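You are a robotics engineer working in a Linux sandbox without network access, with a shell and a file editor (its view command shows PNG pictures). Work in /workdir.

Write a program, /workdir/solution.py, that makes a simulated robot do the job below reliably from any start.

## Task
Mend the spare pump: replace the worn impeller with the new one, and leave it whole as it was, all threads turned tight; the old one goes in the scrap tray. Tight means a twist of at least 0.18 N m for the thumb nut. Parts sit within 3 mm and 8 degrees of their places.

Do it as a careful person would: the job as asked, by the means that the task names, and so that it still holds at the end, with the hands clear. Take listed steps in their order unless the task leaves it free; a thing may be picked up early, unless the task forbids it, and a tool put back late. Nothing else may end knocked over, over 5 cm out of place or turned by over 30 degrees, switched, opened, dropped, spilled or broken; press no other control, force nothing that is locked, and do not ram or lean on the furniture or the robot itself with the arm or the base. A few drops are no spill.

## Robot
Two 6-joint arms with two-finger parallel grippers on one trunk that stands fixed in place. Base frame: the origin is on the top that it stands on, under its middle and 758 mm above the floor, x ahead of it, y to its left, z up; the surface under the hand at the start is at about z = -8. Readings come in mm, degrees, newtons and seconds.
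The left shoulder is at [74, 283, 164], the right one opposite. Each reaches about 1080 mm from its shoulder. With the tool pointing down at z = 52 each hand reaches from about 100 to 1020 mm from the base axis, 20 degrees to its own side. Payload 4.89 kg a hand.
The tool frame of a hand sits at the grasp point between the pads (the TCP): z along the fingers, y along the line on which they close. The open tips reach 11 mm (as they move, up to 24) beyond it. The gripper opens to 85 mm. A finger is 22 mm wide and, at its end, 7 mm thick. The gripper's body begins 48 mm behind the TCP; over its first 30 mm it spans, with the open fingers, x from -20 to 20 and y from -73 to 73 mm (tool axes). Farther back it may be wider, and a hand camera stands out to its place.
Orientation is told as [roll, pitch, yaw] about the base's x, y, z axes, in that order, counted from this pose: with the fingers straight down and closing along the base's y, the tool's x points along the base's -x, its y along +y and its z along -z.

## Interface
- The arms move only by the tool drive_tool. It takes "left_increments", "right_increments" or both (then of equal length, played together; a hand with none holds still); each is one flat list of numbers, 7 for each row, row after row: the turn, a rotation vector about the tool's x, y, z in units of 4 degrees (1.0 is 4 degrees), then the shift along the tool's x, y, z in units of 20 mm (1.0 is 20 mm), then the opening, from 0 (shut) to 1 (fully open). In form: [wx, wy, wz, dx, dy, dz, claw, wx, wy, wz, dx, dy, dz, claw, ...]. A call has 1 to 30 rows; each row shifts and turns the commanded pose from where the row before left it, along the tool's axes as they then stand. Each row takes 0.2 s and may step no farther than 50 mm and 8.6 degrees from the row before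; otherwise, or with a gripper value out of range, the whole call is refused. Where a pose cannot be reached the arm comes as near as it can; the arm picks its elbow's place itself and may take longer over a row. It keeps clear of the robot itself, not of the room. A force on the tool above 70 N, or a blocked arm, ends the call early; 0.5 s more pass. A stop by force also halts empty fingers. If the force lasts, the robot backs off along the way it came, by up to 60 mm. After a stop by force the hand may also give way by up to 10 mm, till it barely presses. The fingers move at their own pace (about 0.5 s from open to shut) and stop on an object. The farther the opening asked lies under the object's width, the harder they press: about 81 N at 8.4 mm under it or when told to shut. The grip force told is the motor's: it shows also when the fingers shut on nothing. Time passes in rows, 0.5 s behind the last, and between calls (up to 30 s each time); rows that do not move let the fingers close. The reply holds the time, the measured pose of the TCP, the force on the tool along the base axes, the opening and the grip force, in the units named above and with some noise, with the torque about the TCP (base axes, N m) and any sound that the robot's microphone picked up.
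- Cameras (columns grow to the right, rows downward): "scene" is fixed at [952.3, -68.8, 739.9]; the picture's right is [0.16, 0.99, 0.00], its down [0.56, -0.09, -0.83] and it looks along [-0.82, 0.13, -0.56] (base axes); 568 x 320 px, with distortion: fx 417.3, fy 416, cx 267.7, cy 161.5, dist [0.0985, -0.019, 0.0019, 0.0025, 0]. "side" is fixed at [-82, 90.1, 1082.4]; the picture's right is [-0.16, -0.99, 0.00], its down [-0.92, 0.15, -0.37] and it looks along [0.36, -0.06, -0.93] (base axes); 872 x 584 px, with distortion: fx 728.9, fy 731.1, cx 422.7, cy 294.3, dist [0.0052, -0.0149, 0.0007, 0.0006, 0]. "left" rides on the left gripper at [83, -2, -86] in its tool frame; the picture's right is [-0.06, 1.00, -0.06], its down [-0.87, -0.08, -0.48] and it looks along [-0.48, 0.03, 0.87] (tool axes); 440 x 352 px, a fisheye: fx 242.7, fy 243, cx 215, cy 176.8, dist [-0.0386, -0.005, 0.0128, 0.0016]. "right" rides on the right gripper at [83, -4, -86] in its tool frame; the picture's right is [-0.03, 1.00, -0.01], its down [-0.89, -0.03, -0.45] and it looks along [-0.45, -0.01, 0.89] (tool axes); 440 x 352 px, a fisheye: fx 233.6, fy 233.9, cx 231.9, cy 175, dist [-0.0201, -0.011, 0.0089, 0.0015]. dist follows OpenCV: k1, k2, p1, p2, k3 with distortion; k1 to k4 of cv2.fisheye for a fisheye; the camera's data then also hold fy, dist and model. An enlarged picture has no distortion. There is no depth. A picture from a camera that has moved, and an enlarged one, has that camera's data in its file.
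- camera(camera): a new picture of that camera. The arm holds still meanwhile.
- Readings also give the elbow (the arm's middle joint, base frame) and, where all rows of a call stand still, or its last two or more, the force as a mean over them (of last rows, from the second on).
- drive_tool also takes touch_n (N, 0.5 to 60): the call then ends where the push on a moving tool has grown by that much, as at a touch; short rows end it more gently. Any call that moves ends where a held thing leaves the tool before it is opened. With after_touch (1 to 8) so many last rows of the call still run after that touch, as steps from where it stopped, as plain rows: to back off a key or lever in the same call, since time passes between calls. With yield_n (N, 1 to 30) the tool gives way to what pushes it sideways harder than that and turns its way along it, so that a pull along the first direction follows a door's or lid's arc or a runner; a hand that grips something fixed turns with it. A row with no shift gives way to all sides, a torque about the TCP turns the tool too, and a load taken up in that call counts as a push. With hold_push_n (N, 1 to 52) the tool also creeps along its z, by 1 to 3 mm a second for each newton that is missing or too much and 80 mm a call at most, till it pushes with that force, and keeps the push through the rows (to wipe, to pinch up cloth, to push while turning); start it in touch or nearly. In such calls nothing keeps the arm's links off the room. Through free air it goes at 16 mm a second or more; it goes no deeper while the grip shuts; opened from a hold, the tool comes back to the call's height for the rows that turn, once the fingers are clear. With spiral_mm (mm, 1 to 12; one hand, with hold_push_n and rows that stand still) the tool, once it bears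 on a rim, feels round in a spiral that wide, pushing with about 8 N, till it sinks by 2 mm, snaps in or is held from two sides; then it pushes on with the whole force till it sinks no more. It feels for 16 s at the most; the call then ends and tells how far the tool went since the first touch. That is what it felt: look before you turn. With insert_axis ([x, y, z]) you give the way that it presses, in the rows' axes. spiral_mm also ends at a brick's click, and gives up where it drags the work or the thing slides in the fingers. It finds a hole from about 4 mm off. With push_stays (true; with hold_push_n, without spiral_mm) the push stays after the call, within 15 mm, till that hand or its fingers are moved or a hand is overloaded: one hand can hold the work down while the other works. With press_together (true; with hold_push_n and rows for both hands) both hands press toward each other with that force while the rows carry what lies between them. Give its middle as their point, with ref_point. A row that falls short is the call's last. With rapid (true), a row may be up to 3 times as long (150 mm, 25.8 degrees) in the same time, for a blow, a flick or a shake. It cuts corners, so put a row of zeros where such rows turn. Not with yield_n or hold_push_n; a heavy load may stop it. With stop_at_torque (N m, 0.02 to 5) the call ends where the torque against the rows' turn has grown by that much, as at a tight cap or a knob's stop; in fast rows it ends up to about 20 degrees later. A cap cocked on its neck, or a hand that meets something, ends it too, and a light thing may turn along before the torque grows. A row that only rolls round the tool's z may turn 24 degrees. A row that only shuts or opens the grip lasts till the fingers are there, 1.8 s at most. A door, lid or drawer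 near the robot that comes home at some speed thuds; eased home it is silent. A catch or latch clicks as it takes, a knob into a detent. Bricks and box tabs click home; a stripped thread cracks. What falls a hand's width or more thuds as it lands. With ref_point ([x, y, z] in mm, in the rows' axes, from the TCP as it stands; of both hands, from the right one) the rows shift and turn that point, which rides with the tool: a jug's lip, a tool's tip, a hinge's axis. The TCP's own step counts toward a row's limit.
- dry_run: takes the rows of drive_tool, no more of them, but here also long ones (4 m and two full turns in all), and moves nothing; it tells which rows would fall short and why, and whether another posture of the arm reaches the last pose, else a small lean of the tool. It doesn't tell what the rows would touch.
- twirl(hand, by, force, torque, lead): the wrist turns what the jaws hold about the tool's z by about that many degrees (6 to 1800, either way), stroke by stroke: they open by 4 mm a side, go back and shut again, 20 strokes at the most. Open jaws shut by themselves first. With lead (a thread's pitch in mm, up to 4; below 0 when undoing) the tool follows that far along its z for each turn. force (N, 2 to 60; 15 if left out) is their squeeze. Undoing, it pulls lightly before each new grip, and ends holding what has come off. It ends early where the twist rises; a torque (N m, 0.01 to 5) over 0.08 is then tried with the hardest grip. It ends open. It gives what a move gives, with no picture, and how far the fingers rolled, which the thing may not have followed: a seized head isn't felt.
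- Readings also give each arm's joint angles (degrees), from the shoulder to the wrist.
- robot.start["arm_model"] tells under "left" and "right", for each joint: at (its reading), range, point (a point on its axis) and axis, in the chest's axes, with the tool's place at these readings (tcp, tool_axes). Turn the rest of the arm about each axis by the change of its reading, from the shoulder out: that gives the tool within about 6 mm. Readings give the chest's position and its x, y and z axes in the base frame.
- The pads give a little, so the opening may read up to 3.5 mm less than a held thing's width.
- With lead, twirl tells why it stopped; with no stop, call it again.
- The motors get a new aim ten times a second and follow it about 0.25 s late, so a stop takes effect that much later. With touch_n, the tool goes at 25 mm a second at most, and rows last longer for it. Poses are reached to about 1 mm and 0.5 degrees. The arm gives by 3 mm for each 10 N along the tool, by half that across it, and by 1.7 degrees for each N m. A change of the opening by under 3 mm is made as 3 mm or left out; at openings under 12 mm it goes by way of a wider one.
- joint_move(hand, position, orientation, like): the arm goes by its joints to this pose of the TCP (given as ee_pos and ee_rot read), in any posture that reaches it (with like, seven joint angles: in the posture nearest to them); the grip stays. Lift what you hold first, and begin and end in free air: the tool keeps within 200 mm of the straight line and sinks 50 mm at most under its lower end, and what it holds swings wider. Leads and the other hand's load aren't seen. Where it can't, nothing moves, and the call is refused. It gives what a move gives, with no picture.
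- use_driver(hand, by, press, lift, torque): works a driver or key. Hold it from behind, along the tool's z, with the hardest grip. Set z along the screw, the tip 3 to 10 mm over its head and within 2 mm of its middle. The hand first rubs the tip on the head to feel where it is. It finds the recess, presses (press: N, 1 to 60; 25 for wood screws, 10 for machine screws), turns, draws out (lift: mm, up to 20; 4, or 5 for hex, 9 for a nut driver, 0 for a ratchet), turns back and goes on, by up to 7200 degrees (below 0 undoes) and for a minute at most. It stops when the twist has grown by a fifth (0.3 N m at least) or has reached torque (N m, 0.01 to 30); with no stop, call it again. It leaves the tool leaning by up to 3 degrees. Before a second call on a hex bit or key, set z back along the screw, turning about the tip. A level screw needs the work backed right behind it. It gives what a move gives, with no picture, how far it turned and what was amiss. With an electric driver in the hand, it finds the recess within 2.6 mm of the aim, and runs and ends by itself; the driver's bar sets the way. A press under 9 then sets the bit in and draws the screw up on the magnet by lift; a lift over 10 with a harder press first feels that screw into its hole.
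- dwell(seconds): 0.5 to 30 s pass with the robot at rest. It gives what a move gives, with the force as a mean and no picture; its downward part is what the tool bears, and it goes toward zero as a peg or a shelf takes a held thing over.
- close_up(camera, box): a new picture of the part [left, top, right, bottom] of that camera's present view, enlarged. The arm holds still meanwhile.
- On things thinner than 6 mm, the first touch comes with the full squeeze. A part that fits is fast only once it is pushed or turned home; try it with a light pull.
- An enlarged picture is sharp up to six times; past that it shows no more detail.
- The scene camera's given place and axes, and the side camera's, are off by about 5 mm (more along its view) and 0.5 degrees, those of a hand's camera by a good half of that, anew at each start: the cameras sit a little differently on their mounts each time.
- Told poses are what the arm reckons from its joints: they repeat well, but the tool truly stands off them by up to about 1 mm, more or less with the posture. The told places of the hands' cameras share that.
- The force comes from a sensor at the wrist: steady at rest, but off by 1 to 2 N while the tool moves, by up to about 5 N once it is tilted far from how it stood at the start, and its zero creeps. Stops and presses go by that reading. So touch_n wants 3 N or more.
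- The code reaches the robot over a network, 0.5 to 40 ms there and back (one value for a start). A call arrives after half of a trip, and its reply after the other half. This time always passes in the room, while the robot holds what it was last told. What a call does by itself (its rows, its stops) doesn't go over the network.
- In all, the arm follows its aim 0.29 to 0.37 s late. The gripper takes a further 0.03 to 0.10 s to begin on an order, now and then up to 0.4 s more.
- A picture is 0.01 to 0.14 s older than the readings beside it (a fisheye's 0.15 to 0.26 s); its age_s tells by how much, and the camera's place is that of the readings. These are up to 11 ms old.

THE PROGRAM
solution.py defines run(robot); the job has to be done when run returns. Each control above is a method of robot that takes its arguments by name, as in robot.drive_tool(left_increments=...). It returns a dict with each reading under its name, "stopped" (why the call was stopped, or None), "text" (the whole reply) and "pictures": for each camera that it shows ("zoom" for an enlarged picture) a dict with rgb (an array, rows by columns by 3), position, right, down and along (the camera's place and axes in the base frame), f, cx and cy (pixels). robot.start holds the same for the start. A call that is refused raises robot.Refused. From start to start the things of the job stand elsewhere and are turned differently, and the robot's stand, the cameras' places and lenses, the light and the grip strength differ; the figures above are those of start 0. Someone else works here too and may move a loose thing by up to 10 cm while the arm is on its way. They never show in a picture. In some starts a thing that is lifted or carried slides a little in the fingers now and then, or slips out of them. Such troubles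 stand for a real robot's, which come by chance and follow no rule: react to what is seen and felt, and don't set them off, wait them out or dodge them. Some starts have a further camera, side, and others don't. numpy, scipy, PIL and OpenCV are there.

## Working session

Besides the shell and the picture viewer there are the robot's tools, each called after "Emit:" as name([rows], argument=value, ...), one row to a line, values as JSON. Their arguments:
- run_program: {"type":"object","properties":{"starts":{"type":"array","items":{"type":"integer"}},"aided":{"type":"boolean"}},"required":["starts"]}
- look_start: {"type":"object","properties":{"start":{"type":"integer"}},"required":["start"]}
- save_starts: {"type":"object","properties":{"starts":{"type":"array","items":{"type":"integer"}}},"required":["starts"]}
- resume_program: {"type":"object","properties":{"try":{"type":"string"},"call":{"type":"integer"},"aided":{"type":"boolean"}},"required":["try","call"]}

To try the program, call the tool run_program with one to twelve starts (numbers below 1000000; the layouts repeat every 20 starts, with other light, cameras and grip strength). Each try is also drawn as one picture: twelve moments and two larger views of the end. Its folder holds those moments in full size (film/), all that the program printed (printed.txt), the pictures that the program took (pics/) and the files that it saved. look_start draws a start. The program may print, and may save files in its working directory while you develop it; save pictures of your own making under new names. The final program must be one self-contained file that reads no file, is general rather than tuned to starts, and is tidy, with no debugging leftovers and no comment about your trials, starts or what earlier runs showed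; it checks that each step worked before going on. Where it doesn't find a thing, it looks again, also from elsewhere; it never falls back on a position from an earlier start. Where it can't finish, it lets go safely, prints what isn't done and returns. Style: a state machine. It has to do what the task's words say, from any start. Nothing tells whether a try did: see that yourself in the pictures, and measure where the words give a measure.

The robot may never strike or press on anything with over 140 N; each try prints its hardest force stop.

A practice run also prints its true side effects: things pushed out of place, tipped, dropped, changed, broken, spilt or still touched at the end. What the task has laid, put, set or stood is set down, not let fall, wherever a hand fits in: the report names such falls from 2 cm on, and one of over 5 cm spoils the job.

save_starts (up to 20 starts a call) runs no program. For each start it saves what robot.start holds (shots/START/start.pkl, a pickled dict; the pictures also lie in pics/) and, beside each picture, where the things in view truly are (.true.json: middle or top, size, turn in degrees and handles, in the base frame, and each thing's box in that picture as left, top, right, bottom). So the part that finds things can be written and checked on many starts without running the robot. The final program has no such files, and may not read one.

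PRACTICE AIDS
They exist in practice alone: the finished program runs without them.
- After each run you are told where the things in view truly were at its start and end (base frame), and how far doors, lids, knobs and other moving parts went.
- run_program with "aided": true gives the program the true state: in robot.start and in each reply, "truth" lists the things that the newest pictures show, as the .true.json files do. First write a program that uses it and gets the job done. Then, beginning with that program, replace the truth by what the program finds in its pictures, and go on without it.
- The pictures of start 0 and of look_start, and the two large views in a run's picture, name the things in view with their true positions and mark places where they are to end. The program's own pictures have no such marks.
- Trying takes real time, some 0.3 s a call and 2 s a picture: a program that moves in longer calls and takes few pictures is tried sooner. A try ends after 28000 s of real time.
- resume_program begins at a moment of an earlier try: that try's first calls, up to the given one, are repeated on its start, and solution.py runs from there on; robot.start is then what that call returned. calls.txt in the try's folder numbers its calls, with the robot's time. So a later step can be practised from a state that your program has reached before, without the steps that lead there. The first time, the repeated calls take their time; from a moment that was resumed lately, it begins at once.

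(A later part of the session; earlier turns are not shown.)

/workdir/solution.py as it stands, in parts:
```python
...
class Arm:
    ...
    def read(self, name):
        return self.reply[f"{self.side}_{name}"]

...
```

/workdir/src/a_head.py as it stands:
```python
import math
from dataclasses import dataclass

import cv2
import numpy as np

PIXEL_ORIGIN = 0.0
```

```bash
cd /workdir && cat src/d_vision.py src/e_arm.py
```

```text
# ---------------------------------------------------------------- seeing

def sample(image, pixels):
    flat = pixels.reshape(-1, pixels.shape[-2], 2).astype(np.float32)
    values = cv2.remap(image, flat, None, cv2.INTER_LINEAR, borderMode=cv2.BORDER_CONSTANT)
    return values.reshape(pixels.shape[:-1] + image.shape[2:])


class View:
    """A picture, its camera, and the pose and opening of the hand that took it."""

    def __init__(self, picture, tcp, axes, width):
        self.rgb = np.ascontiguousarray(picture["rgb"])
        self.size = np.array(self.rgb.shape[1::-1])
        self.told_eye = np.array(picture["position"], float)
        self.told_axes = np.array([picture[key] for key in ("right", "down", "along")], float).T
        self.focal = np.array([picture["f"], picture.get("fy", picture["f"])])
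        self.centre = np.array([picture["cx"], picture["cy"]]) + PIXEL_ORIGIN
        self.fisheye = list(picture["dist"]) if picture.get("model") == "fisheye" else None
        self.fingers = Body(fingers_shape(width), tcp, axes, np.ones(3))
        self.shade = cv2.GaussianBlur(np.log(self.rgb.astype(np.float32) + 25), (0, 0), 0.9)
        self._grains = {}
        self.mount(np.zeros(6))

    def mount(self, error):
        """Correct the told camera by a shift and a turn along its own axes."""
        self.eye = self.told_eye + self.told_axes @ error[:3]
        self.axes = self.told_axes @ turned(error[3:])
        return self

    def project(self, points):
        local = (points - self.eye) @ self.axes
        if self.fisheye is None:
            return self.centre + self.focal * local[..., :2] / np.maximum(local[..., 2:], 1.0)
        angle = np.arctan2(np.linalg.norm(local[..., :2], axis=-1, keepdims=True), local[..., 2:])
        bent = angle * np.polyval([*self.fisheye[::-1], 1.0], np.minimum(angle, 1.2) ** 2)
        return self.centre + self.focal * bent * unit(local[..., :2])

    def shows(self, pixels, margin=2):
        return ((pixels > margin) & (pixels < self.size - 1 - margin)).all(-1)

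    def pixels_per_mm(self, point):
        return self.focal[0] / np.linalg.norm(point - self.eye)

    def grain(self, blur):
        """Direction of the edges near each pixel, as a vector at twice their angle; contrast matters little."""
        blur = max(1, round(blur))
        if blur not in self._grains:
            gx = cv2.Sobel(self.shade, cv2.CV_32F, 1, 0, scale=0.125)
            gy = cv2.Sobel(self.shade, cv2.CV_32F, 0, 1, scale=0.125)
            power = (gx * gx + gy * gy).sum(2)
            floor = 2e-4 + 3 * np.median(power) + 0.5 * cv2.GaussianBlur(power, (0, 0), 3)
            field = np.dstack([(gx * gx - gy * gy).sum(2), (2 * gx * gy).sum(2)]) / (power + floor)[..., None]
            self._grains[blur] = cv2.GaussianBlur(field, (0, 0), blur)
        return self._grains[blur]

    def hidden(self, points, screens):
        steps = np.geomspace(0.4, 130, 48)[:, None, None]
        rays = points + steps * unit(self.eye - points)
        hidden = np.zeros(len(points), bool)
        for body in [self.fingers, *screens]:
            hidden |= body.shape.contains(body.to_own(rays)).any(0)
        return hidden

    def visible_edges(self, body, screens):
        """Edge points of the body in its own frame, where they show, and the edges' normals there."""
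        point, tangent, outward = body.shape.edges(body.to_own(self.eye)).transpose(1, 0, 2)
        pixel = self.project(body.to_world(point))
        normal = unit(self.project(body.to_world(point + 0.2 * tangent)) - pixel)[:, ::-1] * [1, -1]
        keep = self.shows(pixel) & ~self.hidden(body.to_world(point + 0.1 * outward), screens)
        return point[keep], pixel[keep], normal[keep]

    def nearest_edges(self, pixel, normal, reach):
        """How far along each normal the picture has an edge, and how clearly."""
        offsets = np.arange(-math.ceil(reach) - 2, math.ceil(reach) + 3)
        line = pixel[:, None] + offsets[:, None] * normal[:, None]
        along = (normal[:, ::-1] * [1, -1])[:, None]
        left, middle, right = (sample(self.shade, np.clip(line + k * along, 0, self.size - 1)) for k in (-2, 0, 2))
        profile = (left + middle + right) / 3
        across = np.linalg.norm(profile[:, 2:] - profile[:, :-2], axis=-1) / 2
        aslant = np.linalg.norm(right - left, axis=-1)[:, 2:-2] / 4
        before, here, after, offsets = across[:, :-2], across[:, 1:-1], across[:, 2:], offsets[2:-2]
        clarity = here ** 2 / (here ** 2 + 0.02 ** 2) * ((here >= before) & (here > after) & (aslant < 0.45 * here))
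        best = (clarity * np.exp(-(offsets / reach) ** 2)).argmax(1)
        pick = np.arange(len(pixel)), best
        bend = np.minimum(before[pick] - 2 * here[pick] + after[pick], -1e-6)
        return offsets[best] + np.clip((before[pick] - after[pick]) / (2 * bend), -0.5, 0.5), clarity[pick]


def lattice(reach, step):
    """Level shifts on a grid within a radius."""
    line = np.arange(-round(reach / step), round(reach / step) + 1) * step
    x, y = np.meshgrid(line, line)
    near = np.hypot(x, y) <= reach + step / 2
    return np.c_[x[near], y[near], np.zeros(near.sum())]


def scan(views, guesses, shifts, blur, screens=()):
    """For each guess its best shift; returns (score, body), best first."""
    results = []
    for guess in guesses:
        score = np.zeros(len(shifts))
        for view in views:
            point, _, normal = view.visible_edges(guess, [guess, *screens])
            if len(point) < 15:
                continue
            stride = 1 + len(point) // 220
            point, (nx, ny) = guess.to_world(point[::stride]), normal[::stride].T
            grain = sample(view.grain(blur * view.pixels_per_mm(guess.middle)), view.project(point + shifts[:, None]))
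            score += (grain[..., 0] * (nx * nx - ny * ny) + grain[..., 1] * 2 * nx * ny).mean(1) / len(views)
        results.append((score.max(), guess.moved(shifts[score.argmax()])))
    return sorted(results, key=lambda result: -result[0])


def fit(views, build, spread, reaches, screens=()):
    """Adjust the numbers that build() turns into bodies until their edges lie on the pictures' edges.

    spread: how far each number is expected to lie from zero; reaches: the search width of each round, in mm.
    Returns the numbers and, for each body, the share of its edges that was found in place.
    """
    spread = np.asarray(spread, float)
    numbers = np.zeros(len(spread))
    for reach in reaches:
        bodies, pairs = build(numbers), []
        for view in views:
            for index, body in enumerate(bodies):
                point, pixel, normal = view.visible_edges(body, [*bodies, *screens])
                if len(point):
                    span = max(2.5, reach * view.pixels_per_mm(body.middle))
                    offset, clarity = view.nearest_edges(pixel, normal, span)
                    pairs.append((view, index, point, normal, (pixel * normal).sum(1) + offset, clarity, span))
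        if not pairs:
            return numbers, np.zeros(len(bodies))

        def misses(trial):
            placed = build(trial)
            return np.concatenate([((view.project(placed[index].to_world(point)) * normal).sum(1) - goal) / (0.35 * span)
                                   for view, index, point, normal, goal, _, span in pairs])

        clarity = np.concatenate([pair[5] for pair in pairs])
        miss = misses(numbers)
        slope = np.stack([(misses(numbers + 0.01 * nudge) - miss) / 0.01 for nudge in np.diag(spread)], 1)
        step = np.zeros(len(spread))
        for _ in range(6):
            weighted = slope.T * (0.1 * clarity / (1 + (miss + slope @ step) ** 2))
            step = -np.linalg.solve(weighted @ slope + np.eye(len(spread)), weighted @ miss + numbers / spread)
        numbers = numbers + step * spread
    found = (np.abs(misses(numbers)) < 2) & (clarity > 0.3)
    owner = np.concatenate([np.full(len(pair[2]), pair[1]) for pair in pairs])
    return numbers, np.array([found[owner == k].sum() / max(30, (owner == k).sum()) for k in range(len(bodies))])


def settle(views, guess, spread, screens=(), reaches=(1.6, 1.0, 0.6, 0.45)):
    """Fit one body; spread is its leeway in x, y, z and about them. Returns the share of edges found and the body."""
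    numbers, share = fit(views, lambda n: [guess.moved(n[:3], n[3:])], spread, reaches, screens)
    return share[0], guess.moved(numbers[:3], numbers[3:])


# ---------------------------------------------------------------- one arm

FULL_OPENING = 85.0


class Trouble(Exception):
    """A step did not work out."""


class Arm:
    """Moves one hand. A pose is the TCP and the angles (yaw, pitch, roll); yaw runs on with the wrist, unwrapped."""

    def __init__(self, robot, side):
        self.robot, self.side, self.reply = robot, side, robot.start
        self.sign = 1 if side == "left" else -1
        model = robot.start["arm_model"][side]
        self.base = np.add(model["point"][0], robot.start["chest position"])
        self.wrist_offset = abs(np.dot(np.subtract(model["point"][6], model["point"][0]), model["axis"][1]))
        self.wrist_range = model["range"][6][1] - 6
        self.opening = FULL_OPENING
        self.mount_error = np.zeros(6)
        self.first_view = self._view(robot.start["pictures"][side])

    def read(self, name):
        return self.reply[f"{self.side}_{name}"]

    @property
    def tcp(self):
        return np.array(self.read("ee_pos"), float)

    @property
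    def angles(self):
        joints, (roll, pitch, yaw) = self.read("joint angles"), self.read("ee_rot")
        wound = self.sign * (joints[6] - joints[0])
        return np.array([wound + wrap(yaw - wound), pitch, roll])

    @property
    def yaw(self):
        return self.angles[0]

    @property
    def axes(self):
        return tool_axes(*self.angles)

    @property
    def width(self):
        return self.read("width")

    @property
    def force(self):
        return np.array(self.reply.get(f"{self.side}_mean force", self.read("contact_force")), float)

    @property
    def twist(self):
        return self.read("torque")[2]

    def middle_yaw(self, point):
        """The yaw that has the wrist in the middle of its range with the tool straight down over the point."""
        swing = math.degrees(math.asin(min(1.0, self.wrist_offset / max(apart(point, self.base), 1.0))))
        return bearing(np.subtract(point[:2], self.base[:2])) + self.sign * swing

    def rows(self, *legs, step=40.0, turn=8.0):
        """Rows for legs of (shift, change of the angles, opening or None), in base axes, from the present pose."""
        angles, rows = self.angles, []
        for shift, change, opening in legs:
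            if opening is not None:
                self.opening = float(np.clip(opening, 0, FULL_OPENING))
            count = max(1, math.ceil(np.linalg.norm(shift) / step), math.ceil(np.linalg.norm(change) / turn))
            for _ in range(count):
                before, angles = tool_axes(*angles), angles + np.divide(change, count)
                rotation = np.degrees(cv2.Rodrigues(before.T @ tool_axes(*angles))[0].ravel())
                rows.append([*(rotation / 4), *(before.T @ np.divide(shift, 20.0 * count)), self.opening / FULL_OPENING])
        return rows

    def still(self, count, opening=None):
        return self.rows(*[(np.zeros(3), np.zeros(3), opening)] * count)

    def rolling(self, angle, pace=23.9):
        """Rows that only turn the wrist, counter-clockwise as seen from above."""
        count = max(1, math.ceil(abs(angle) / pace))
        return [[0, 0, -angle / count / 4, 0, 0, 0, self.opening / FULL_OPENING]] * count

    def drive(self, rows, **options):
        """Play the rows; returns why they were stopped, or None."""
        for first in range(0, len(rows), 30):
            flat = [round(float(number), 6) for row in rows[first:first + 30] for number in row]
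            self.reply = self.robot.drive_tool(**{f"{self.side}_increments": flat}, **options)
            if self.reply["stopped"]:
                break
        return self.reply["stopped"]

    def legs(self, poses, opening=None):
        point, angles, legs = self.tcp, self.angles, []
        for goal, *turn in poses:
            aim = np.array([*turn, 0.0, 0.0][:3], float)
            legs.append((goal - point, aim - angles, opening))
            point, angles = np.asarray(goal, float), aim
        return legs

    def move(self, *poses, opening=None, step=40.0, rest=0):
        """Go through free air by way of poses (point, yaw[, pitch[, roll]])."""
        rows = []
        for leg in self.legs(poses, opening):
            rows += self.still(1 if rows else 0) + self.rows(leg, step=step, turn=20.0)
        stopped = self.drive(rows + self.still(rest), rapid=True)
        if stopped or np.linalg.norm(self.tcp - poses[-1][0]) > 8 or abs(self.yaw - poses[-1][1]) > 5:
            raise Trouble(f"the {self.side} hand did not get to {np.round(poses[-1][0])}: {stopped or 'it fell short'}")

    def shift(self, shift, step=10.0, rest=0, **options):
        """Shift the aim of the hand from where it is now, whatever the hand is touching."""
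        return self.drive(self.rows((shift, np.zeros(3), None), step=step) + self.still(rest), **options)

    def set_opening(self, opening, rest=0):
        self.drive(self.still(1 + rest, opening))

    def _view(self, picture):
        return View(picture, self.tcp, self.axes, self.width).mount(self.mount_error)

    def look(self):
        return self._view(self.robot.camera(camera=self.side)["pictures"][self.side])

    def look_at(self, point, radius):
        """An enlarged picture of what lies within the radius of the point."""
        lens = self.first_view
        point = lens.fingers.to_world((point - self.tcp) @ self.axes)
        half = min(max(radius * lens.pixels_per_mm(point), 30), lens.size.min() / 2 - 1)
        middle = np.clip(lens.project(point), half, lens.size - half)
        box = [int(number) for number in (*(middle - half), *(middle + half))]
        return self._view(self.robot.close_up(camera=self.side, box=box)["pictures"]["zoom"])
```

```bash
cd /workdir && cat dev/e6.py dev/vis.py dev/sheet.py dev/p.sh show_truth.py
```

```text
import pickle
def run(robot):
    T={}
    def note(r):
        for t in r.get('truth',[]): T[t['name']]=t
    note(robot.start)
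    a=Arm(robot,'left'); b=Arm(robot,'right'); log=[]
    def _view(pic):
        log.append((tag,pic,a.tcp,a.axes,a.width)); return None
    a._view=_view
    az=bearing(b.tcp-b.base); d=apart(b.tcp,b.base); off=b.yaw-b.middle_yaw(b.tcp)
    poses=[(at_height(b.tcp,470),b.yaw)]
    for k in np.linspace(0,1,24)[1:]:
        p=at_height(b.base+(d+(400-d)*min(1,3*k))*heading(az+(-112-az)*k),470); poses.append((p,b.middle_yaw(p)+off*(1-k)))
    print(b.drive(b.rows(*b.legs(poses),step=90,turn=20),rapid=True),b.tcp,b.read('joint angles'),b.read('elbow'))
    a.move((at_height(a.tcp,410),a.yaw),(np.array([290,0,410.]),0),rest=2)
    tag='survey'; a.look(); note(robot.camera(camera='side'))
    f=T['spare pump foot']; C=np.array(f['centre']); Y=f['yaw']; m=a.middle_yaw(C)
    a.move((at_height(C+83*heading(m),230),m),rest=2); tag='above'; a.look_at(at_height(C,125),95)
    for y in (-120,0,120):
        a.move((at_height(C,200),m+y),rest=2); tag='ring'; a.look_at(at_height(C,122),74)
    # reach checks
    def dry(poses):
        rows=[]
        for leg in a.legs(poses): rows+=a.rows(leg,step=150,turn=45)
        r=robot.dry_run(left_increments=[float(x) for r in rows for x in r]); print(len(rows),{k:v for k,v in r.items() if k not in('pictures','truth')})
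    for s in (-1,1):
        p=at_height(C+s*48*heading(Y),150); m=a.middle_yaw(p); dry([(p,m+168),(p,m-168)])
    p=np.array(T['scrap']['top'])
    for y in (-90,-150): dry([(at_height(p,220),y),(at_height(p,45),y)])
    I=np.array(T['impeller']['centre']); y=-90 if I[1]>C[1] else 90; y=-150 if abs(y-a.middle_yaw(I))>160 else y
    a.move((at_height(I,200),y),rest=2); tag='impfar'; a.look()
    a.move((at_height(I,90),y),rest=2); tag='imp'; a.look_at(I,35)
    a.move((at_height(I,220),y),(at_height(p,220),-110),rest=2); tag='tray'; a.look(); a.look_at(p,90)
    r=robot.camera(camera='side')
    pickle.dump((log,T,r['truth']),open('log.pkl','wb'))
import sys,pickle,glob,time
sys.path.insert(0,'/workdir/dev')
from sheet import sheet
for f in sorted(glob.glob('/workdir/src/*.py')): exec(compile(open(f).read(),f,'exec'))
np.set_printoptions(precision=2,suppress=True,linewidth=200)
def draw(view,bodies,screens=(),k=1):
    im=cv2.resize(view.rgb[...,::-1].copy(),None,fx=k,fy=k,interpolation=cv2.INTER_CUBIC)
    for b in bodies:
        p,px,n=view.visible_edges(b,[*bodies,*screens])
        if not len(p): continue
        sp=max(2.5,.45*view.pixels_per_mm(b.middle)); o,c=view.nearest_edges(px,n,sp)
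        for q,oo,cc in zip(px,o,c): cv2.circle(im,(int(((q[0]+.5)*k-.5)*16),int(((q[1]+.5)*k-.5)*16)),14,(0,255,0) if cc>.3 and abs(oo)<.7*sp else (0,0,255),-1,cv2.LINE_AA,4)
    return im
def geo():
    L=pickle.load(open('/workdir/dev/geo.pkl','rb')); D={}
    for name,pic,(p,rpy),w,t in L: D.setdefault(name,[]).append(View(pic,p,tool_axes(rpy[2],rpy[1],rpy[0]),w))
    return D
import sys,cv2,numpy as np,os
def sheet(out,files,cols,scale=1.0,label=True):
    ims=[cv2.imread(f) if isinstance(f,str) else f for f in files]
    h=max(i.shape[0] for i in ims); w=max(i.shape[1] for i in ims)
    rows=(len(ims)+cols-1)//cols
    S=np.zeros((rows*h,cols*w,3),np.uint8)
    for k,i in enumerate(ims):
        y,x=k//cols*h,k%cols*w
        S[y:y+i.shape[0],x:x+i.shape[1]]=i
        if label and isinstance(files[k],str):
            p=files[k].split('/')
            cv2.putText(S,(p[-3][4:]+' ' if len(p)>2 else '')+p[-1][:-4],(x+3,y+int(14/min(scale,1))),0,0.45/min(scale,1),(0,255,255),1 if scale>0.7 else 2)
    if scale!=1: S=cv2.resize(S,None,fx=scale,fy=scale,interpolation=cv2.INTER_AREA if scale<1 else cv2.INTER_CUBIC)
    cv2.imwrite(out,S)
if __name__=='__main__':
    sheet('/workdir/pics/v.png',sys.argv[3:],int(sys.argv[1]),float(sys.argv[2]))
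D=${1:-$(ls -d runs/* | tail -1)}; cat $D/printed.txt | sed "s/'//g; s/left_//g; s/  */ /g; s/\.0\b//g; s/spare pump //"
import json,glob,pickle,sys
for s in range(20):
    th={}
    for f in sorted(glob.glob(f'shots/{s}/pics/*.true.json')):
        for t in json.load(open(f))['things']:
            k=(t['name'],tuple(t.get('centre',t.get('top'))))
            th[k]=t
    d=pickle.load(open(f'shots/{s}/start.pkl','rb'))
    print('== start',s,list(d['pictures']),d['left_ee_pos'],d['right_ee_pos'],d['chest position'], [ (k,v['rgb'].shape, [round(x) for x in v['position']]) for k,v in d['pictures'].items() if k in('scene','side')])
    for k,t in th.items():
        print('   ',{a:b for a,b in t.items() if a not in('box','tilt')})
```

```bash
cd /workdir && python3 -c "
import pickle,numpy as np
np.set_printoptions(precision=1,suppress=True,linewidth=200)
d=pickle.load(open('shots/15/start.pkl','rb'))
print(d.keys())
for s in ('left','right'):
    m=d['arm_model'][s]
    for k,v in m.items(): print(s,k,v)
for s in range(20):
    d=pickle.load(open(f'shots/{s}/start.pkl','rb'))
    print(s,list(d['pictures']),d['left_ee_pos'],d['left_ee_rot'],d['right_ee_pos'],d['right_ee_rot'])
"; cat runs/010_start15/printed.txt | head -30; ls runs/010_start15 runs/010_start15/film
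```

```text
dict_keys(['stopped', 'text', 'time_s', 'left_ee_pos', 'left_ee_rot', 'left_contact_force', 'left_torque', 'left_width', 'left_grasp_force', 'left_joint angles', 'left_elbow', 'right_ee_pos', 'right_ee_rot', 'right_contact_force', 'right_torque', 'right_width', 'right_grasp_force', 'right_joint angles', 'right_elbow', 'chest position', 'chest axes', 'head pan, tilt', 'pictures', 'arm_model'])
left at [34.28, 27.89, 0.01, 60.39, 88.31, 89.99, 34.27]
left range [[-170.0, 170.0], [-95.0, 112.0], [0.0, 0.0], [2.0, 164.0], [-66.0, 273.0], [-170.0, 170.0], [-175.0, 175.0]]
left point [[60.0, 420.0, 0.0], [-17.7, 306.0, 0.0], [-17.7, 306.0, 0.0], [220.3, 302.2, 375.7], [544.1, 81.5, 387.4], [472.5, -23.4, 387.4], [555.2, -79.8, 287.5]]
left axis [[0.0, 0.0, -1.0], [0.5633, 0.8263, 0.0], [0.0, 0.0, 0.0], [0.5633, 0.8263, 0.0], [-0.5633, -0.8263, 0.0], [0.8263, -0.5633, 0.0005], [-0.0002, 0.0005, 1.0]]
left slides [False, False, False, False, False, False, False]
left tcp [555.2, -79.8, 145.4]
left tool_axes [[-1.0, 0.0003, -0.0002], [0.0003, 1.0, -0.0005], [0.0002, -0.0005, -1.0]]
right at [-32.26, -3.6, 0.0, 101.09, 97.63, 89.96, -32.24]
right range [[-170.0, 170.0], [-95.0, 112.0], [0.0, 0.0], [2.0, 164.0], [-66.0, 273.0], [-170.0, 170.0], [-175.0, 175.0]]
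right point [[60.0, -420.0, 0.0], [133.7, -303.3, 0.0], [133.7, -303.3, 0.0], [41.2, -399.8, 424.2], [369.8, -607.3, 373.1], [437.6, -499.9, 373.1], [522.4, -553.4, 273.3]]
right axis [[0.0, 0.0, 1.0], [0.5338, 0.8456, 0.0], [0.0, 0.0, 0.0], [0.5338, 0.8456, 0.0], [-0.5338, -0.8456, 0.0], [-0.8456, 0.5338, -0.0024], [0.0024, -0.0007, -1.0]]
right slides [False, False, False, False, False, False, False]
right tcp [522.8, -553.5, 131.3]
right tool_axes [[-1.0, 0.0004, -0.0024], [0.0004, 1.0, -0.0007], [0.0024, -0.0007, -1.0]]
0 ['scene', 'right', 'left', 'side'] [509.3, 329.9, 388.3] [0.0, 0.0, 0.0] [464.8, -94.1, 392.3] [0.1, 0.0, -0.1]
1 ['scene', 'right', 'left', 'side'] [456.3, 130.8, 404.0] [0.0, -0.1, 0.0] [488.1, -276.4, 354.1] [0.0, 0.0, 0.0]
2 ['scene', 'right', 'left', 'side'] [560.0, 33.1, 369.3] [-0.1, 0.0, 0.0] [538.7, -571.2, 378.9] [0.0, 0.0, -0.1]
3 ['scene', 'right', 'left', 'side'] [520.6, 209.2, 380.9] [0.0, 0.0, 0.0] [488.2, -277.1, 305.7] [0.1, 0.0, 0.0]
4 ['scene', 'right', 'left', 'side'] [634.8, 416.7, 302.7] [0.0, 0.0, 0.0] [529.3, -184.4, 378.1] [-0.1, -0.1, 0.0]
5 ['scene', 'right', 'left', 'side'] [571.7, 371.9, 367.3] [0.0, -0.1, 0.0] [556.3, -71.3, 362.5] [0.1, 0.0, 0.1]
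6 ['scene', 'right', 'left', 'side'] [559.8, 33.0, 343.3] [0.0, 0.0, 0.0] [467.6, -395.2, 296.0] [0.0, 0.0, 0.0]
7 ['scene', 'right', 'left', 'side'] [385.1, -50.9, 376.8] [0.0, 0.0, 0.0] [485.6, -508.0, 350.9] [0.0, 0.0, 0.0]
8 ['scene', 'right', 'left', 'side'] [596.5, 268.2, 347.8] [0.0, 0.1, 0.0] [503.9, -247.1, 394.9] [0.0, 0.0, -0.1]
9 ['scene', 'right', 'left', 'side'] [535.3, 167.9, 310.7] [0.0, 0.0, 0.0] [540.1, -353.8, 350.6] [0.0, 0.0, 0.0]
10 ['scene', 'right', 'left', 'side'] [557.7, 61.7, 340.8] [-0.1, -0.1, 0.2] [463.4, -434.2, 340.3] [-0.2, -0.2, -0.1]
11 ['scene', 'right', 'left', 'side'] [463.5, 104.6, 388.5] [0.0, 0.0, 0.0] [638.6, -433.7, 299.1] [0.0, -0.1, 0.0]
12 ['scene', 'right', 'left', 'side'] [549.1, 115.7, 332.0] [0.0, 0.0, 0.1] [533.5, -384.5, 350.9] [0.0, -0.1, 0.0]
13 ['scene', 'right', 'left', 'side'] [472.4, -46.5, 388.8] [0.0, 0.1, 0.0] [457.9, -491.2, 301.2] [-0.1, 0.1, 0.1]
14 ['scene', 'right', 'left', 'side'] [525.3, 409.3, 341.9] [0.0, 0.0, 0.0] [471.4, -56.9, 386.1] [0.0, 0.0, 0.0]
15 ['scene', 'right', 'left', 'side'] [555.1, -79.8, 309.6] [0.0, 0.0, 0.0] [522.7, -553.6, 295.3] [0.0, -0.1, 0.0]
16 ['scene', 'right', 'left', 'side'] [557.9, 60.4, 317.0] [0.0, 0.0, 0.0] [594.5, -483.0, 339.2] [0.0, -0.1, 0.0]
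17 ['scene', 'right', 'left', 'side'] [592.0, 116.4, 296.6] [0.0, 0.0, 0.0] [640.3, -382.3, 293.8] [0.0, 0.0, 0.0]
18 ['scene', 'right', 'left', 'side'] [468.5, 308.2, 406.7] [0.0, 0.0, 0.0] [537.6, -159.1, 355.2] [0.0, 0.1, 0.0]
19 ['scene', 'right', 'left', 'side'] [560.9, 17.8, 364.7] [0.0, 0.0, 0.0] [519.2, -480.9, 306.8] [-0.1, -0.1, -0.1]
None [ -90.4 -790.5  469.4] [-131.9, -12.4, 0.0, 82.6, 69.9, 89.6, -0.4] [126.0, -356.8, 578.9]
10 {'stopped': None, 'text': 'every row is in reach', 'every row is in reach': ''}
10 {'stopped': None, 'text': 'every row is in reach', 'every row is in reach': ''}
6 {'stopped': None, 'text': 'left hand would fall short: row 4 (row 4: the arm would meet the other arm; short by 15.0 mm and 12.0 degrees; another posture of the arm reaches the last pose)', 'left hand would fall short': 'row 4 (row 4: the arm would meet the other arm; short by 15.0 mm and 12.0 degrees; another posture of the arm reaches the last pose)'}
7 {'stopped': None, 'text': 'left hand would fall short: row 5 (row 5: the arm would meet the other arm; short by 15.0 mm and 16.0 degrees; another posture of the arm reaches the last pose)', 'left hand would fall short': 'row 5 (row 5: the arm would meet the other arm; short by 15.0 mm and 16.0 degrees; another posture of the arm reaches the last pose)'}
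Traceback (most recent call last):
  File "solution.py", line 590, in run
    a.move((at_height(I,220),y),(at_height(p,220),-110),rest=2); tag='tray'; a.look(); a.look_at(p,90)
    ~~~~~~^^^^^^^^^^^^^^^^^^^^^^^^^^^^^^^^^^^^^^^^^^^^^^^^^^^^^
  File "solution.py", line 532, in move
    raise Trouble(f"the {self.side} hand did not get to {np.round(poses[-1][0])}: {stopped or 'it fell short'}")
<run_path>.Trouble: the left hand did not get to [ 198. -342.  220.]: it fell short
runs/010_start15:
calls.txt
film
film.png
pics
printed.txt
solution.py

runs/010_start15/film:
00_0s.png
01_6s.png
02_6s.png
03_12s.png
04_12s.png
05_17s.png
06_17s.png
07_22s.png
08_22s.png
09_28s.png
10_28s.png
11_28s.png
```

```bash
cd /workdir && python3 show_truth.py | sed -n 1,16p; python3 show_truth.py | grep -A12 'start 15'
```

```text
== start 0 ['scene', 'right', 'left', 'side'] [509.3, 329.9, 388.3] [464.8, -94.1, 392.3] [0.0, 0.1, 164.0] [('scene', (320, 568, 3), [952, -69, 740]), ('side', (584, 872, 3), [-82, 90, 1082])]
    {'name': 'spare pump foot', 'centre': [226.0, 86.0, 68.0], 'size': [135.0, 95.0, 137.0], 'yaw': -146.0, 'foot_top_z': [0.0, 136.0]}
    {'name': 'impeller', 'centre': [204.0, -75.0, 13.0], 'size': [39.0, 39.0, 27.0], 'yaw': 151.0, 'foot_top_z': [0.0, 27.0]}
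    {'name': 'stage bowl', 'centre': [226.0, 86.0, 62.0], 'size': [50.0, 50.0, 34.0], 'yaw': -146.0, 'foot_top_z': [45.0, 79.0]}
    {'name': 'stage bowl', 'centre': [226.0, 86.0, 91.0], 'size': [50.0, 50.0, 34.0], 'yaw': -146.0, 'foot_top_z': [73.0, 108.0]}
    {'name': 'pump head', 'centre': [226.0, 86.0, 125.0], 'size': [121.0, 52.0, 46.0], 'yaw': -146.0, 'foot_top_z': [102.0, 148.0]}
    {'name': 'thumb nut', 'centre': [265.0, 112.0, 135.0], 'size': [24.0, 24.0, 17.0], 'yaw': 136.0, 'foot_top_z': [126.0, 143.0]}
    {'name': 'thumb nut', 'centre': [187.0, 60.0, 133.0], 'size': [24.0, 24.0, 17.0], 'yaw': -44.0, 'foot_top_z': [124.0, 141.0]}
    {'name': 'scrap', 'top': [119.0, -225.0, 4.0], 'size': [83.0, 83.0], 'yaw': 80.0}
    {'name': 'spare pump leaflet', 'centre': [429.0, -286.0, 118.0], 'size': [400.0, 184.0, 253.0], 'yaw': -107.0, 'foot_top_z': [-8.0, 245.0]}
    {'name': 'grey primer tin', 'centre': [577.0, 124.0, 63.0], 'size': [105.0, 105.0, 143.0], 'yaw': -66.0, 'foot_top_z': [-8.0, 135.0]}
== start 1 ['scene', 'right', 'left', 'side'] [456.3, 130.8, 404.0] [488.1, -276.4, 354.1] [-0.1, 0.0, 164.1] [('scene', (320, 568, 3), [-100, -2, 837]), ('side', (584, 872, 3), [825, 37, 768])]
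    {'name': 'spare pump foot', 'centre': [225.0, 33.0, 74.0], 'size': [143.0, 100.0, 137.0], 'yaw': -84.0, 'foot_top_z': [5.0, 143.0]}
    {'name': 'impeller', 'centre': [237.0, 151.0, 19.0], 'size': [41.0, 41.0, 27.0], 'yaw': -26.0, 'foot_top_z': [5.0, 33.0]}
    {'name': 'stage bowl', 'centre': [225.0, 33.0, 68.0], 'size': [53.0, 53.0, 35.0], 'yaw': -84.0, 'foot_top_z': [51.0, 85.0]}
    {'name': 'stage bowl', 'centre': [225.0, 33.0, 97.0], 'size': [53.0, 53.0, 35.0], 'yaw': -84.0, 'foot_top_z': [79.0, 114.0]}
== start 15 ['scene', 'right', 'left', 'side'] [555.1, -79.8, 309.6] [522.7, -553.6, 295.3] [-0.1, -0.2, 163.7] [('scene', (320, 568, 3), [-112, -31, 835]), ('side', (584, 872, 3), [892, -490, 756])]
    {'name': 'spare pump foot', 'centre': [256.0, -156.0, 67.0], 'size': [139.0, 97.0, 131.0], 'yaw': -85.0, 'foot_top_z': [1.0, 133.0]}
    {'name': 'stage bowl', 'centre': [256.0, -156.0, 61.0], 'size': [52.0, 52.0, 33.0], 'yaw': -85.0, 'foot_top_z': [45.0, 78.0]}
    {'name': 'impeller', 'centre': [324.0, 17.0, 14.0], 'size': [40.0, 40.0, 26.0], 'yaw': 65.0, 'foot_top_z': [1.0, 28.0]}
    {'name': 'stage bowl', 'centre': [256.0, -156.0, 89.0], 'size': [52.0, 52.0, 33.0], 'yaw': -85.0, 'foot_top_z': [72.0, 105.0]}
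    {'name': 'pump head', 'centre': [256.0, -156.0, 122.0], 'size': [124.0, 54.0, 45.0], 'yaw': -85.0, 'foot_top_z': [99.0, 145.0]}
    {'name': 'thumb nut', 'centre': [252.0, -108.0, 130.0], 'size': [25.0, 25.0, 16.0], 'yaw': -101.0, 'foot_top_z': [122.0, 138.0]}
    {'name': 'thumb nut', 'centre': [260.0, -204.0, 128.0], 'size': [25.0, 25.0, 16.0], 'yaw': -85.0, 'foot_top_z': [120.0, 137.0]}
    {'name': 'scrap', 'top': [198.0, -342.0, 5.0], 'size': [90.0, 90.0], 'yaw': 168.0}
    {'name': 'floor soap bottle', 'centre': [625.0, -6.0, 99.0], 'size': [73.0, 51.0, 211.0], 'yaw': -179.0, 'foot_top_z': [-7.0, 204.0]}
    {'name': 'spare pump leaflet', 'centre': [497.0, -331.0, 120.0], 'size': [402.0, 184.0, 254.0], 'yaw': -101.0, 'foot_top_z': [-7.0, 247.0]}
    {'name': 'pump parts board', 'centre': [305.0, -48.0, -3.0], 'size': [736.0, 230.0, 8.0], 'yaw': -99.0, 'foot_top_z': [-7.0, 1.0]}
== start 16 ['scene', 'right', 'left', 'side'] [557.9, 60.4, 317.0] [594.5, -483.0, 339.2] [0.1, -0.1, 164.0] [('scene', (320, 568, 3), [-13, -752, 761]), ('side', (584, 872, 3), [269, -22, 1026])]
```

View /workdir/start0/pics/000_side.png

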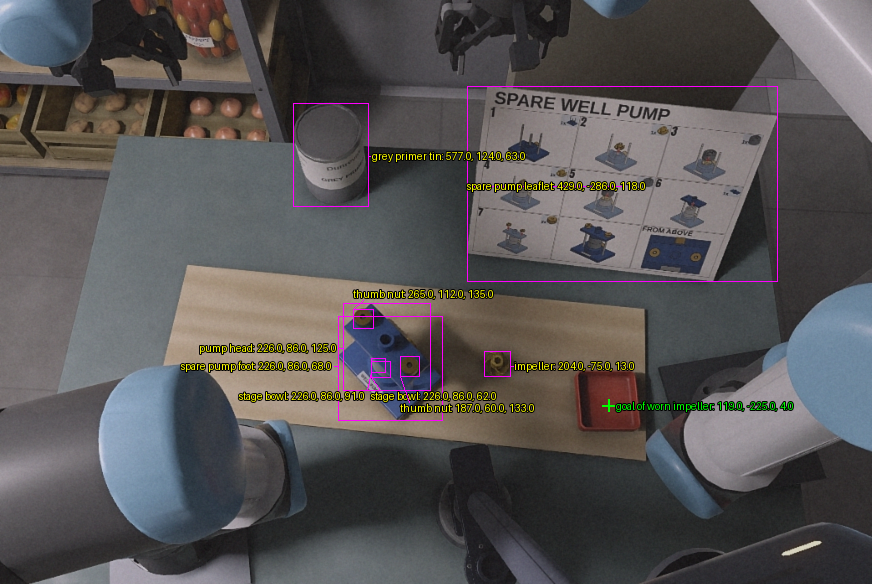

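```bash
cd /workdir && python3 -c "
import pickle,numpy as np
for s in range(20):
    d=pickle.load(open(f'shots/{s}/start.pkl','rb'))
    print(s,[(k,[round(x) for x in v['position']]) for k,v in d['pictures'].items() if k in('scene','side')])
"; python3 dev/sheet.py 3 0.62 shots/16/pics/*side.png shots/16/pics/*scene.png shots/16/pics/*right.png shots/15/pics/*side.png runs/010_start15/film/11_28s.png shots/15/pics/*right.png
```

```text
0 [('scene', [952, -69, 740]), ('side', [-82, 90, 1082])]
1 [('scene', [-100, -2, 837]), ('side', [825, 37, 768])]
2 [('scene', [918, -201, 862]), ('side', [-8, -88, 1074])]
3 [('scene', [-115, -978, 865]), ('side', [-61, 156, 992])]
4 [('scene', [1136, 120, 1177]), ('side', [54, 90, 1078])]
5 [('scene', [-2, -1119, 865]), ('side', [302, 48, 1157])]
6 [('scene', [100, 580, 487]), ('side', [198, -64, 1024])]
7 [('scene', [859, -554, 716]), ('side', [124, 718, 346])]
8 [('scene', [992, -804, 915]), ('side', [18, -682, 713])]
9 [('scene', [193, -837, 648]), ('side', [86, -150, 1062])]
10 [('scene', [806, -536, 685]), ('side', [-296, 489, 472])]
11 [('scene', [966, 256, 801]), ('side', [-4, 61, 1087])]
12 [('scene', [8, -851, 614]), ('side', [17, -225, 1011])]
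13 [('scene', [1045, -836, 761]), ('side', [-325, 356, 350])]
14 [('scene', [1002, -165, 792]), ('side', [-3, 70, 1096])]
15 [('scene', [-112, -31, 835]), ('side', [892, -490, 756])]
16 [('scene', [-13, -752, 761]), ('side', [269, -22, 1026])]
17 [('scene', [231, -804, 729]), ('side', [181, 31, 1066])]
18 [('scene', [904, 274, 734]), ('side', [56, -49, 1062])]
19 [('scene', [-8, -805, 713]), ('side', [238, -164, 1032])]
```

View /workdir/pics/v.png

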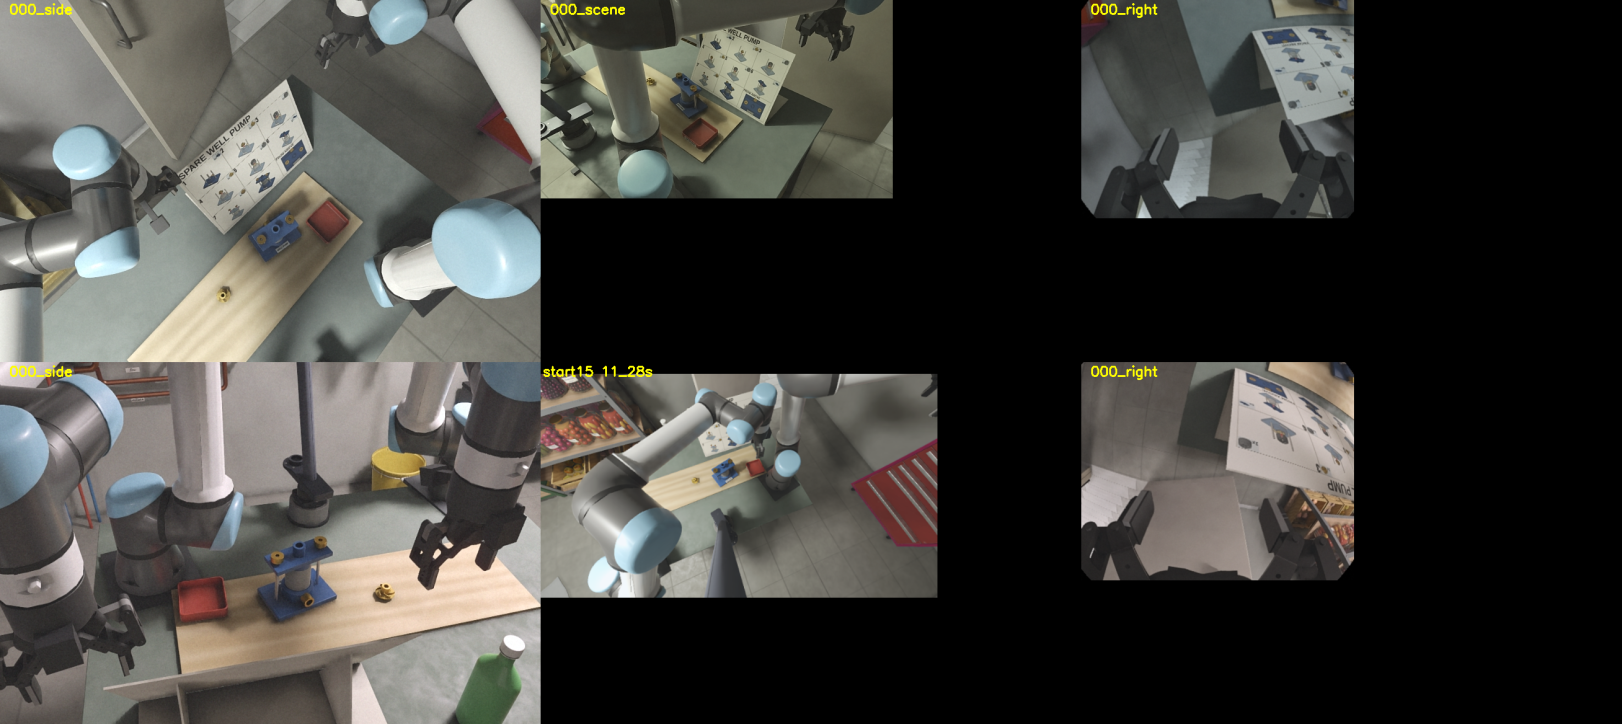

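```bash
cd /workdir && sed -i 's/^PIXEL_ORIGIN = 0.0$//' src/a_head.py && sed -i 's/ + PIXEL_ORIGIN//' src/d_vision.py && python3 - <<'E'
s=open('dev/e6.py').read()
s=s.replace("(400-d)","(540-d)").replace("-112-az","-120-az").replace("470","430")
s=s.replace("print(len(rows),{k:v for k,v in r.items() if k not in('pictures','truth')})","print(r['text'][:130].replace('every row is in reach','ok'),end=' | ')")
open('dev/e6.py','w').write(s)
E
cat src/*.py dev/e6.py > solution.py
```

```text
(no output)
```

Emit:
run_program(starts=[15,6,7,13], aided=true)

```text
start 15: the program ran to its end; ended at 28 s after 24 calls; force stops 0; side effects: none; picture: runs/011_start15/film.png
truly, at the start (base frame, mm): spare pump foot middle [256.0, -156.0, 67.0], turned -85.0 degrees; stage bowl middle [256.0, -156.0, 61.0], turned -85.0 degrees; impeller middle [324.0, 17.0, 14.0], turned 65.0 degrees; stage bowl middle [256.0, -156.0, 89.0], turned -85.0 degrees; pump head middle [256.0, -156.0, 122.0], turned -85.0 degrees; thumb nut middle [252.0, -108.0, 130.0], turned -101.0 degrees; thumb nut middle [260.0, -204.0, 128.0], turned -85.0 degrees; scrap top [198.0, -342.0, 5.0], turned 168.0 degrees; floor soap bottle middle [625.0, -6.0, 99.0], turned -179.0 degrees; spare pump leaflet middle [497.0, -331.0, 120.0], turned -101.0 degrees; pump parts board middle [305.0, -48.0, -3.0], turned -99.0 degrees
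truly, at the end (base frame, mm): spare pump foot middle [256.0, -156.0, 67.0], turned -85.0 degrees; stage bowl middle [256.0, -156.0, 61.0], turned -85.0 degrees; impeller middle [324.0, 17.0, 14.0], turned 65.0 degrees; stage bowl middle [256.0, -156.0, 89.0], turned -85.0 degrees; pump head middle [256.0, -156.0, 122.0], turned -85.0 degrees; thumb nut middle [252.0, -108.0, 130.0], turned -101.0 degrees; thumb nut middle [260.0, -204.0, 128.0], turned -85.0 degrees; scrap top [198.0, -342.0, 5.0], turned 168.0 degrees; scrap tray middle [198.0, -342.0, 14.0], turned 168.0 degrees; spare pump leaflet middle [497.0, -331.0, 120.0], turned -101.0 degrees; pump parts board middle [305.0, -48.0, -3.0], turned -99.0 degrees; jam board middle [198.0, -353.0, -178.0], turned -101.0 degrees
None [-210.8 -886.9  429.7] [-134.7, 5.4, 0.0, 72.2, 77.5, 89.5, -0.2] [37.0, -452.8, 586.9]
ok | ok | ok | ok |

start 6: the program ran to its end; ended at 27 s after 24 calls; force stops 0; side effects: none; picture: runs/011_start6/film.png
truly, at the start (base frame, mm): spare pump foot middle [338.0, -107.0, 63.0], turned -91.0 degrees; stage bowl middle [337.0, -107.0, 58.0], turned -91.0 degrees; impeller middle [324.0, 16.0, 14.0], turned 22.0 degrees; stage bowl middle [337.0, -107.0, 83.0], turned -91.0 degrees; pump head middle [337.0, -107.0, 114.0], turned -91.0 degrees; thumb nut middle [338.0, -60.0, 122.0], turned 169.0 degrees; thumb nut middle [337.0, -154.0, 121.0], turned -91.0 degrees; scrap top [238.0, -366.0, 5.0], turned 76.0 degrees; spare pump leaflet middle [525.0, -296.0, 118.0], turned -95.0 degrees; putty carton middle [550.0, 30.0, 88.0], turned 12.0 degrees; scrap tray middle [238.0, -366.0, 13.0], turned 76.0 degrees; pump parts board middle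 [295.0, -73.0, -2.0], turned -94.0 degrees
truly, at the end (base frame, mm): spare pump foot middle [338.0, -107.0, 63.0], turned -91.0 degrees; stage bowl middle [337.0, -107.0, 58.0], turned -91.0 degrees; impeller middle [324.0, 16.0, 14.0], turned 22.0 degrees; stage bowl middle [337.0, -107.0, 83.0], turned -91.0 degrees; pump head middle [337.0, -107.0, 114.0], turned -91.0 degrees; thumb nut middle [338.0, -60.0, 122.0], turned 169.0 degrees; thumb nut middle [337.0, -154.0, 121.0], turned -91.0 degrees; scrap top [238.0, -366.0, 5.0], turned 76.0 degrees; scrap tray middle [238.0, -366.0, 13.0], turned 76.0 degrees; spare pump leaflet middle [525.0, -296.0, 118.0], turned -95.0 degrees; pump parts board middle [295.0, -73.0, -2.0], turned -94.0 degrees
None [-211.  -888.3  429.7] [-134.3, 5.5, 0.0, 72.1, 77.7, 90.1, -0.1] [37.1, -454.0, 586.8]
ok | ok | ok | ok |

start 7: the program ran to its end; ended at 27 s after 24 calls; force stops 0; side effects: none; picture: runs/011_start7/film.png
truly, at the start (base frame, mm): spare pump foot middle [276.0, -142.0, 68.0], turned -95.0 degrees; impeller middle [273.0, 144.0, 17.0], turned -77.0 degrees; stage bowl middle [275.0, -142.0, 62.0], turned -95.0 degrees; stage bowl middle [275.0, -142.0, 89.0], turned -95.0 degrees; pump head middle [275.0, -142.0, 121.0], turned -95.0 degrees; thumb nut middle [279.0, -92.0, 129.0], turned -83.0 degrees; thumb nut middle [271.0, -192.0, 127.0], turned -95.0 degrees; scrap top [203.0, -313.0, 8.0], turned -175.0 degrees; spare pump leaflet middle [512.0, -241.0, 124.0], turned -97.0 degrees; pump parts board middle [260.0, -21.0, 0.0], turned -93.0 degrees
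truly, at the end (base frame, mm): spare pump foot middle [276.0, -142.0, 68.0], turned -95.0 degrees; impeller middle [273.0, 144.0, 17.0], turned -77.0 degrees; stage bowl middle [275.0, -142.0, 62.0], turned -95.0 degrees; stage bowl middle [275.0, -142.0, 89.0], turned -95.0 degrees; pump head middle [275.0, -142.0, 121.0], turned -95.0 degrees; thumb nut middle [279.0, -92.0, 129.0], turned -83.0 degrees; thumb nut middle [271.0, -192.0, 127.0], turned -95.0 degrees; scrap top [203.0, -313.0, 8.0], turned -175.0 degrees; scrap tray middle [203.0, -313.0, 16.0], turned -175.0 degrees; spare pump leaflet middle [512.0, -241.0, 124.0], turned -97.0 degrees; pump parts board middle [260.0, -21.0, 0.0], turned -93.0 degrees
None [-208.8 -888.3  430.5] [-134.3, 5.4, 0.0, 72.0, 77.4, 89.8, 0.1] [36.9, -454.1, 586.9]
ok | ok | ok | ok |

start 13: the program ran to its end; ended at 27 s after 24 calls; force stops 0; side effects: none; picture: runs/011_start13/film.png
truly, at the start (base frame, mm): spare pump foot middle [239.0, -162.0, 65.0], turned -78.0 degrees; stage bowl middle [239.0, -162.0, 59.0], turned -78.0 degrees; impeller middle [205.0, 67.0, 12.0], turned -174.0 degrees; stage bowl middle [239.0, -162.0, 86.0], turned -78.0 degrees; pump head middle [239.0, -162.0, 119.0], turned -78.0 degrees; thumb nut middle [229.0, -116.0, 128.0], turned 74.0 degrees; thumb nut middle [248.0, -208.0, 128.0], turned 40.0 degrees; scrap top [229.0, -333.0, 3.0], turned 101.0 degrees; spare pump leaflet middle [495.0, -224.0, 118.0], turned -80.0 degrees; scrap tray middle [229.0, -333.0, 11.0], turned 101.0 degrees
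truly, at the end (base frame, mm): spare pump foot middle [239.0, -162.0, 65.0], turned -78.0 degrees; stage bowl middle [239.0, -162.0, 59.0], turned -78.0 degrees; impeller middle [205.0, 67.0, 12.0], turned -174.0 degrees; stage bowl middle [239.0, -162.0, 86.0], turned -78.0 degrees; pump head middle [239.0, -162.0, 119.0], turned -78.0 degrees; thumb nut middle [229.0, -116.0, 128.0], turned 74.0 degrees; thumb nut middle [248.0, -208.0, 128.0], turned 40.0 degrees; scrap top [229.0, -333.0, 3.0], turned 101.0 degrees; scrap tray middle [229.0, -333.0, 11.0], turned 101.0 degrees; spare pump leaflet middle [495.0, -224.0, 118.0], turned -80.0 degrees; pump parts board middle [223.0, -30.0, -5.0], turned -79.0 degrees
None [-210.  -887.6  429.4] [-134.4, 5.4, 0.0, 72.2, 77.6, 89.9, 0.1] [37.1, -453.9, 587.0]
ok | ok | ok | ok |
```

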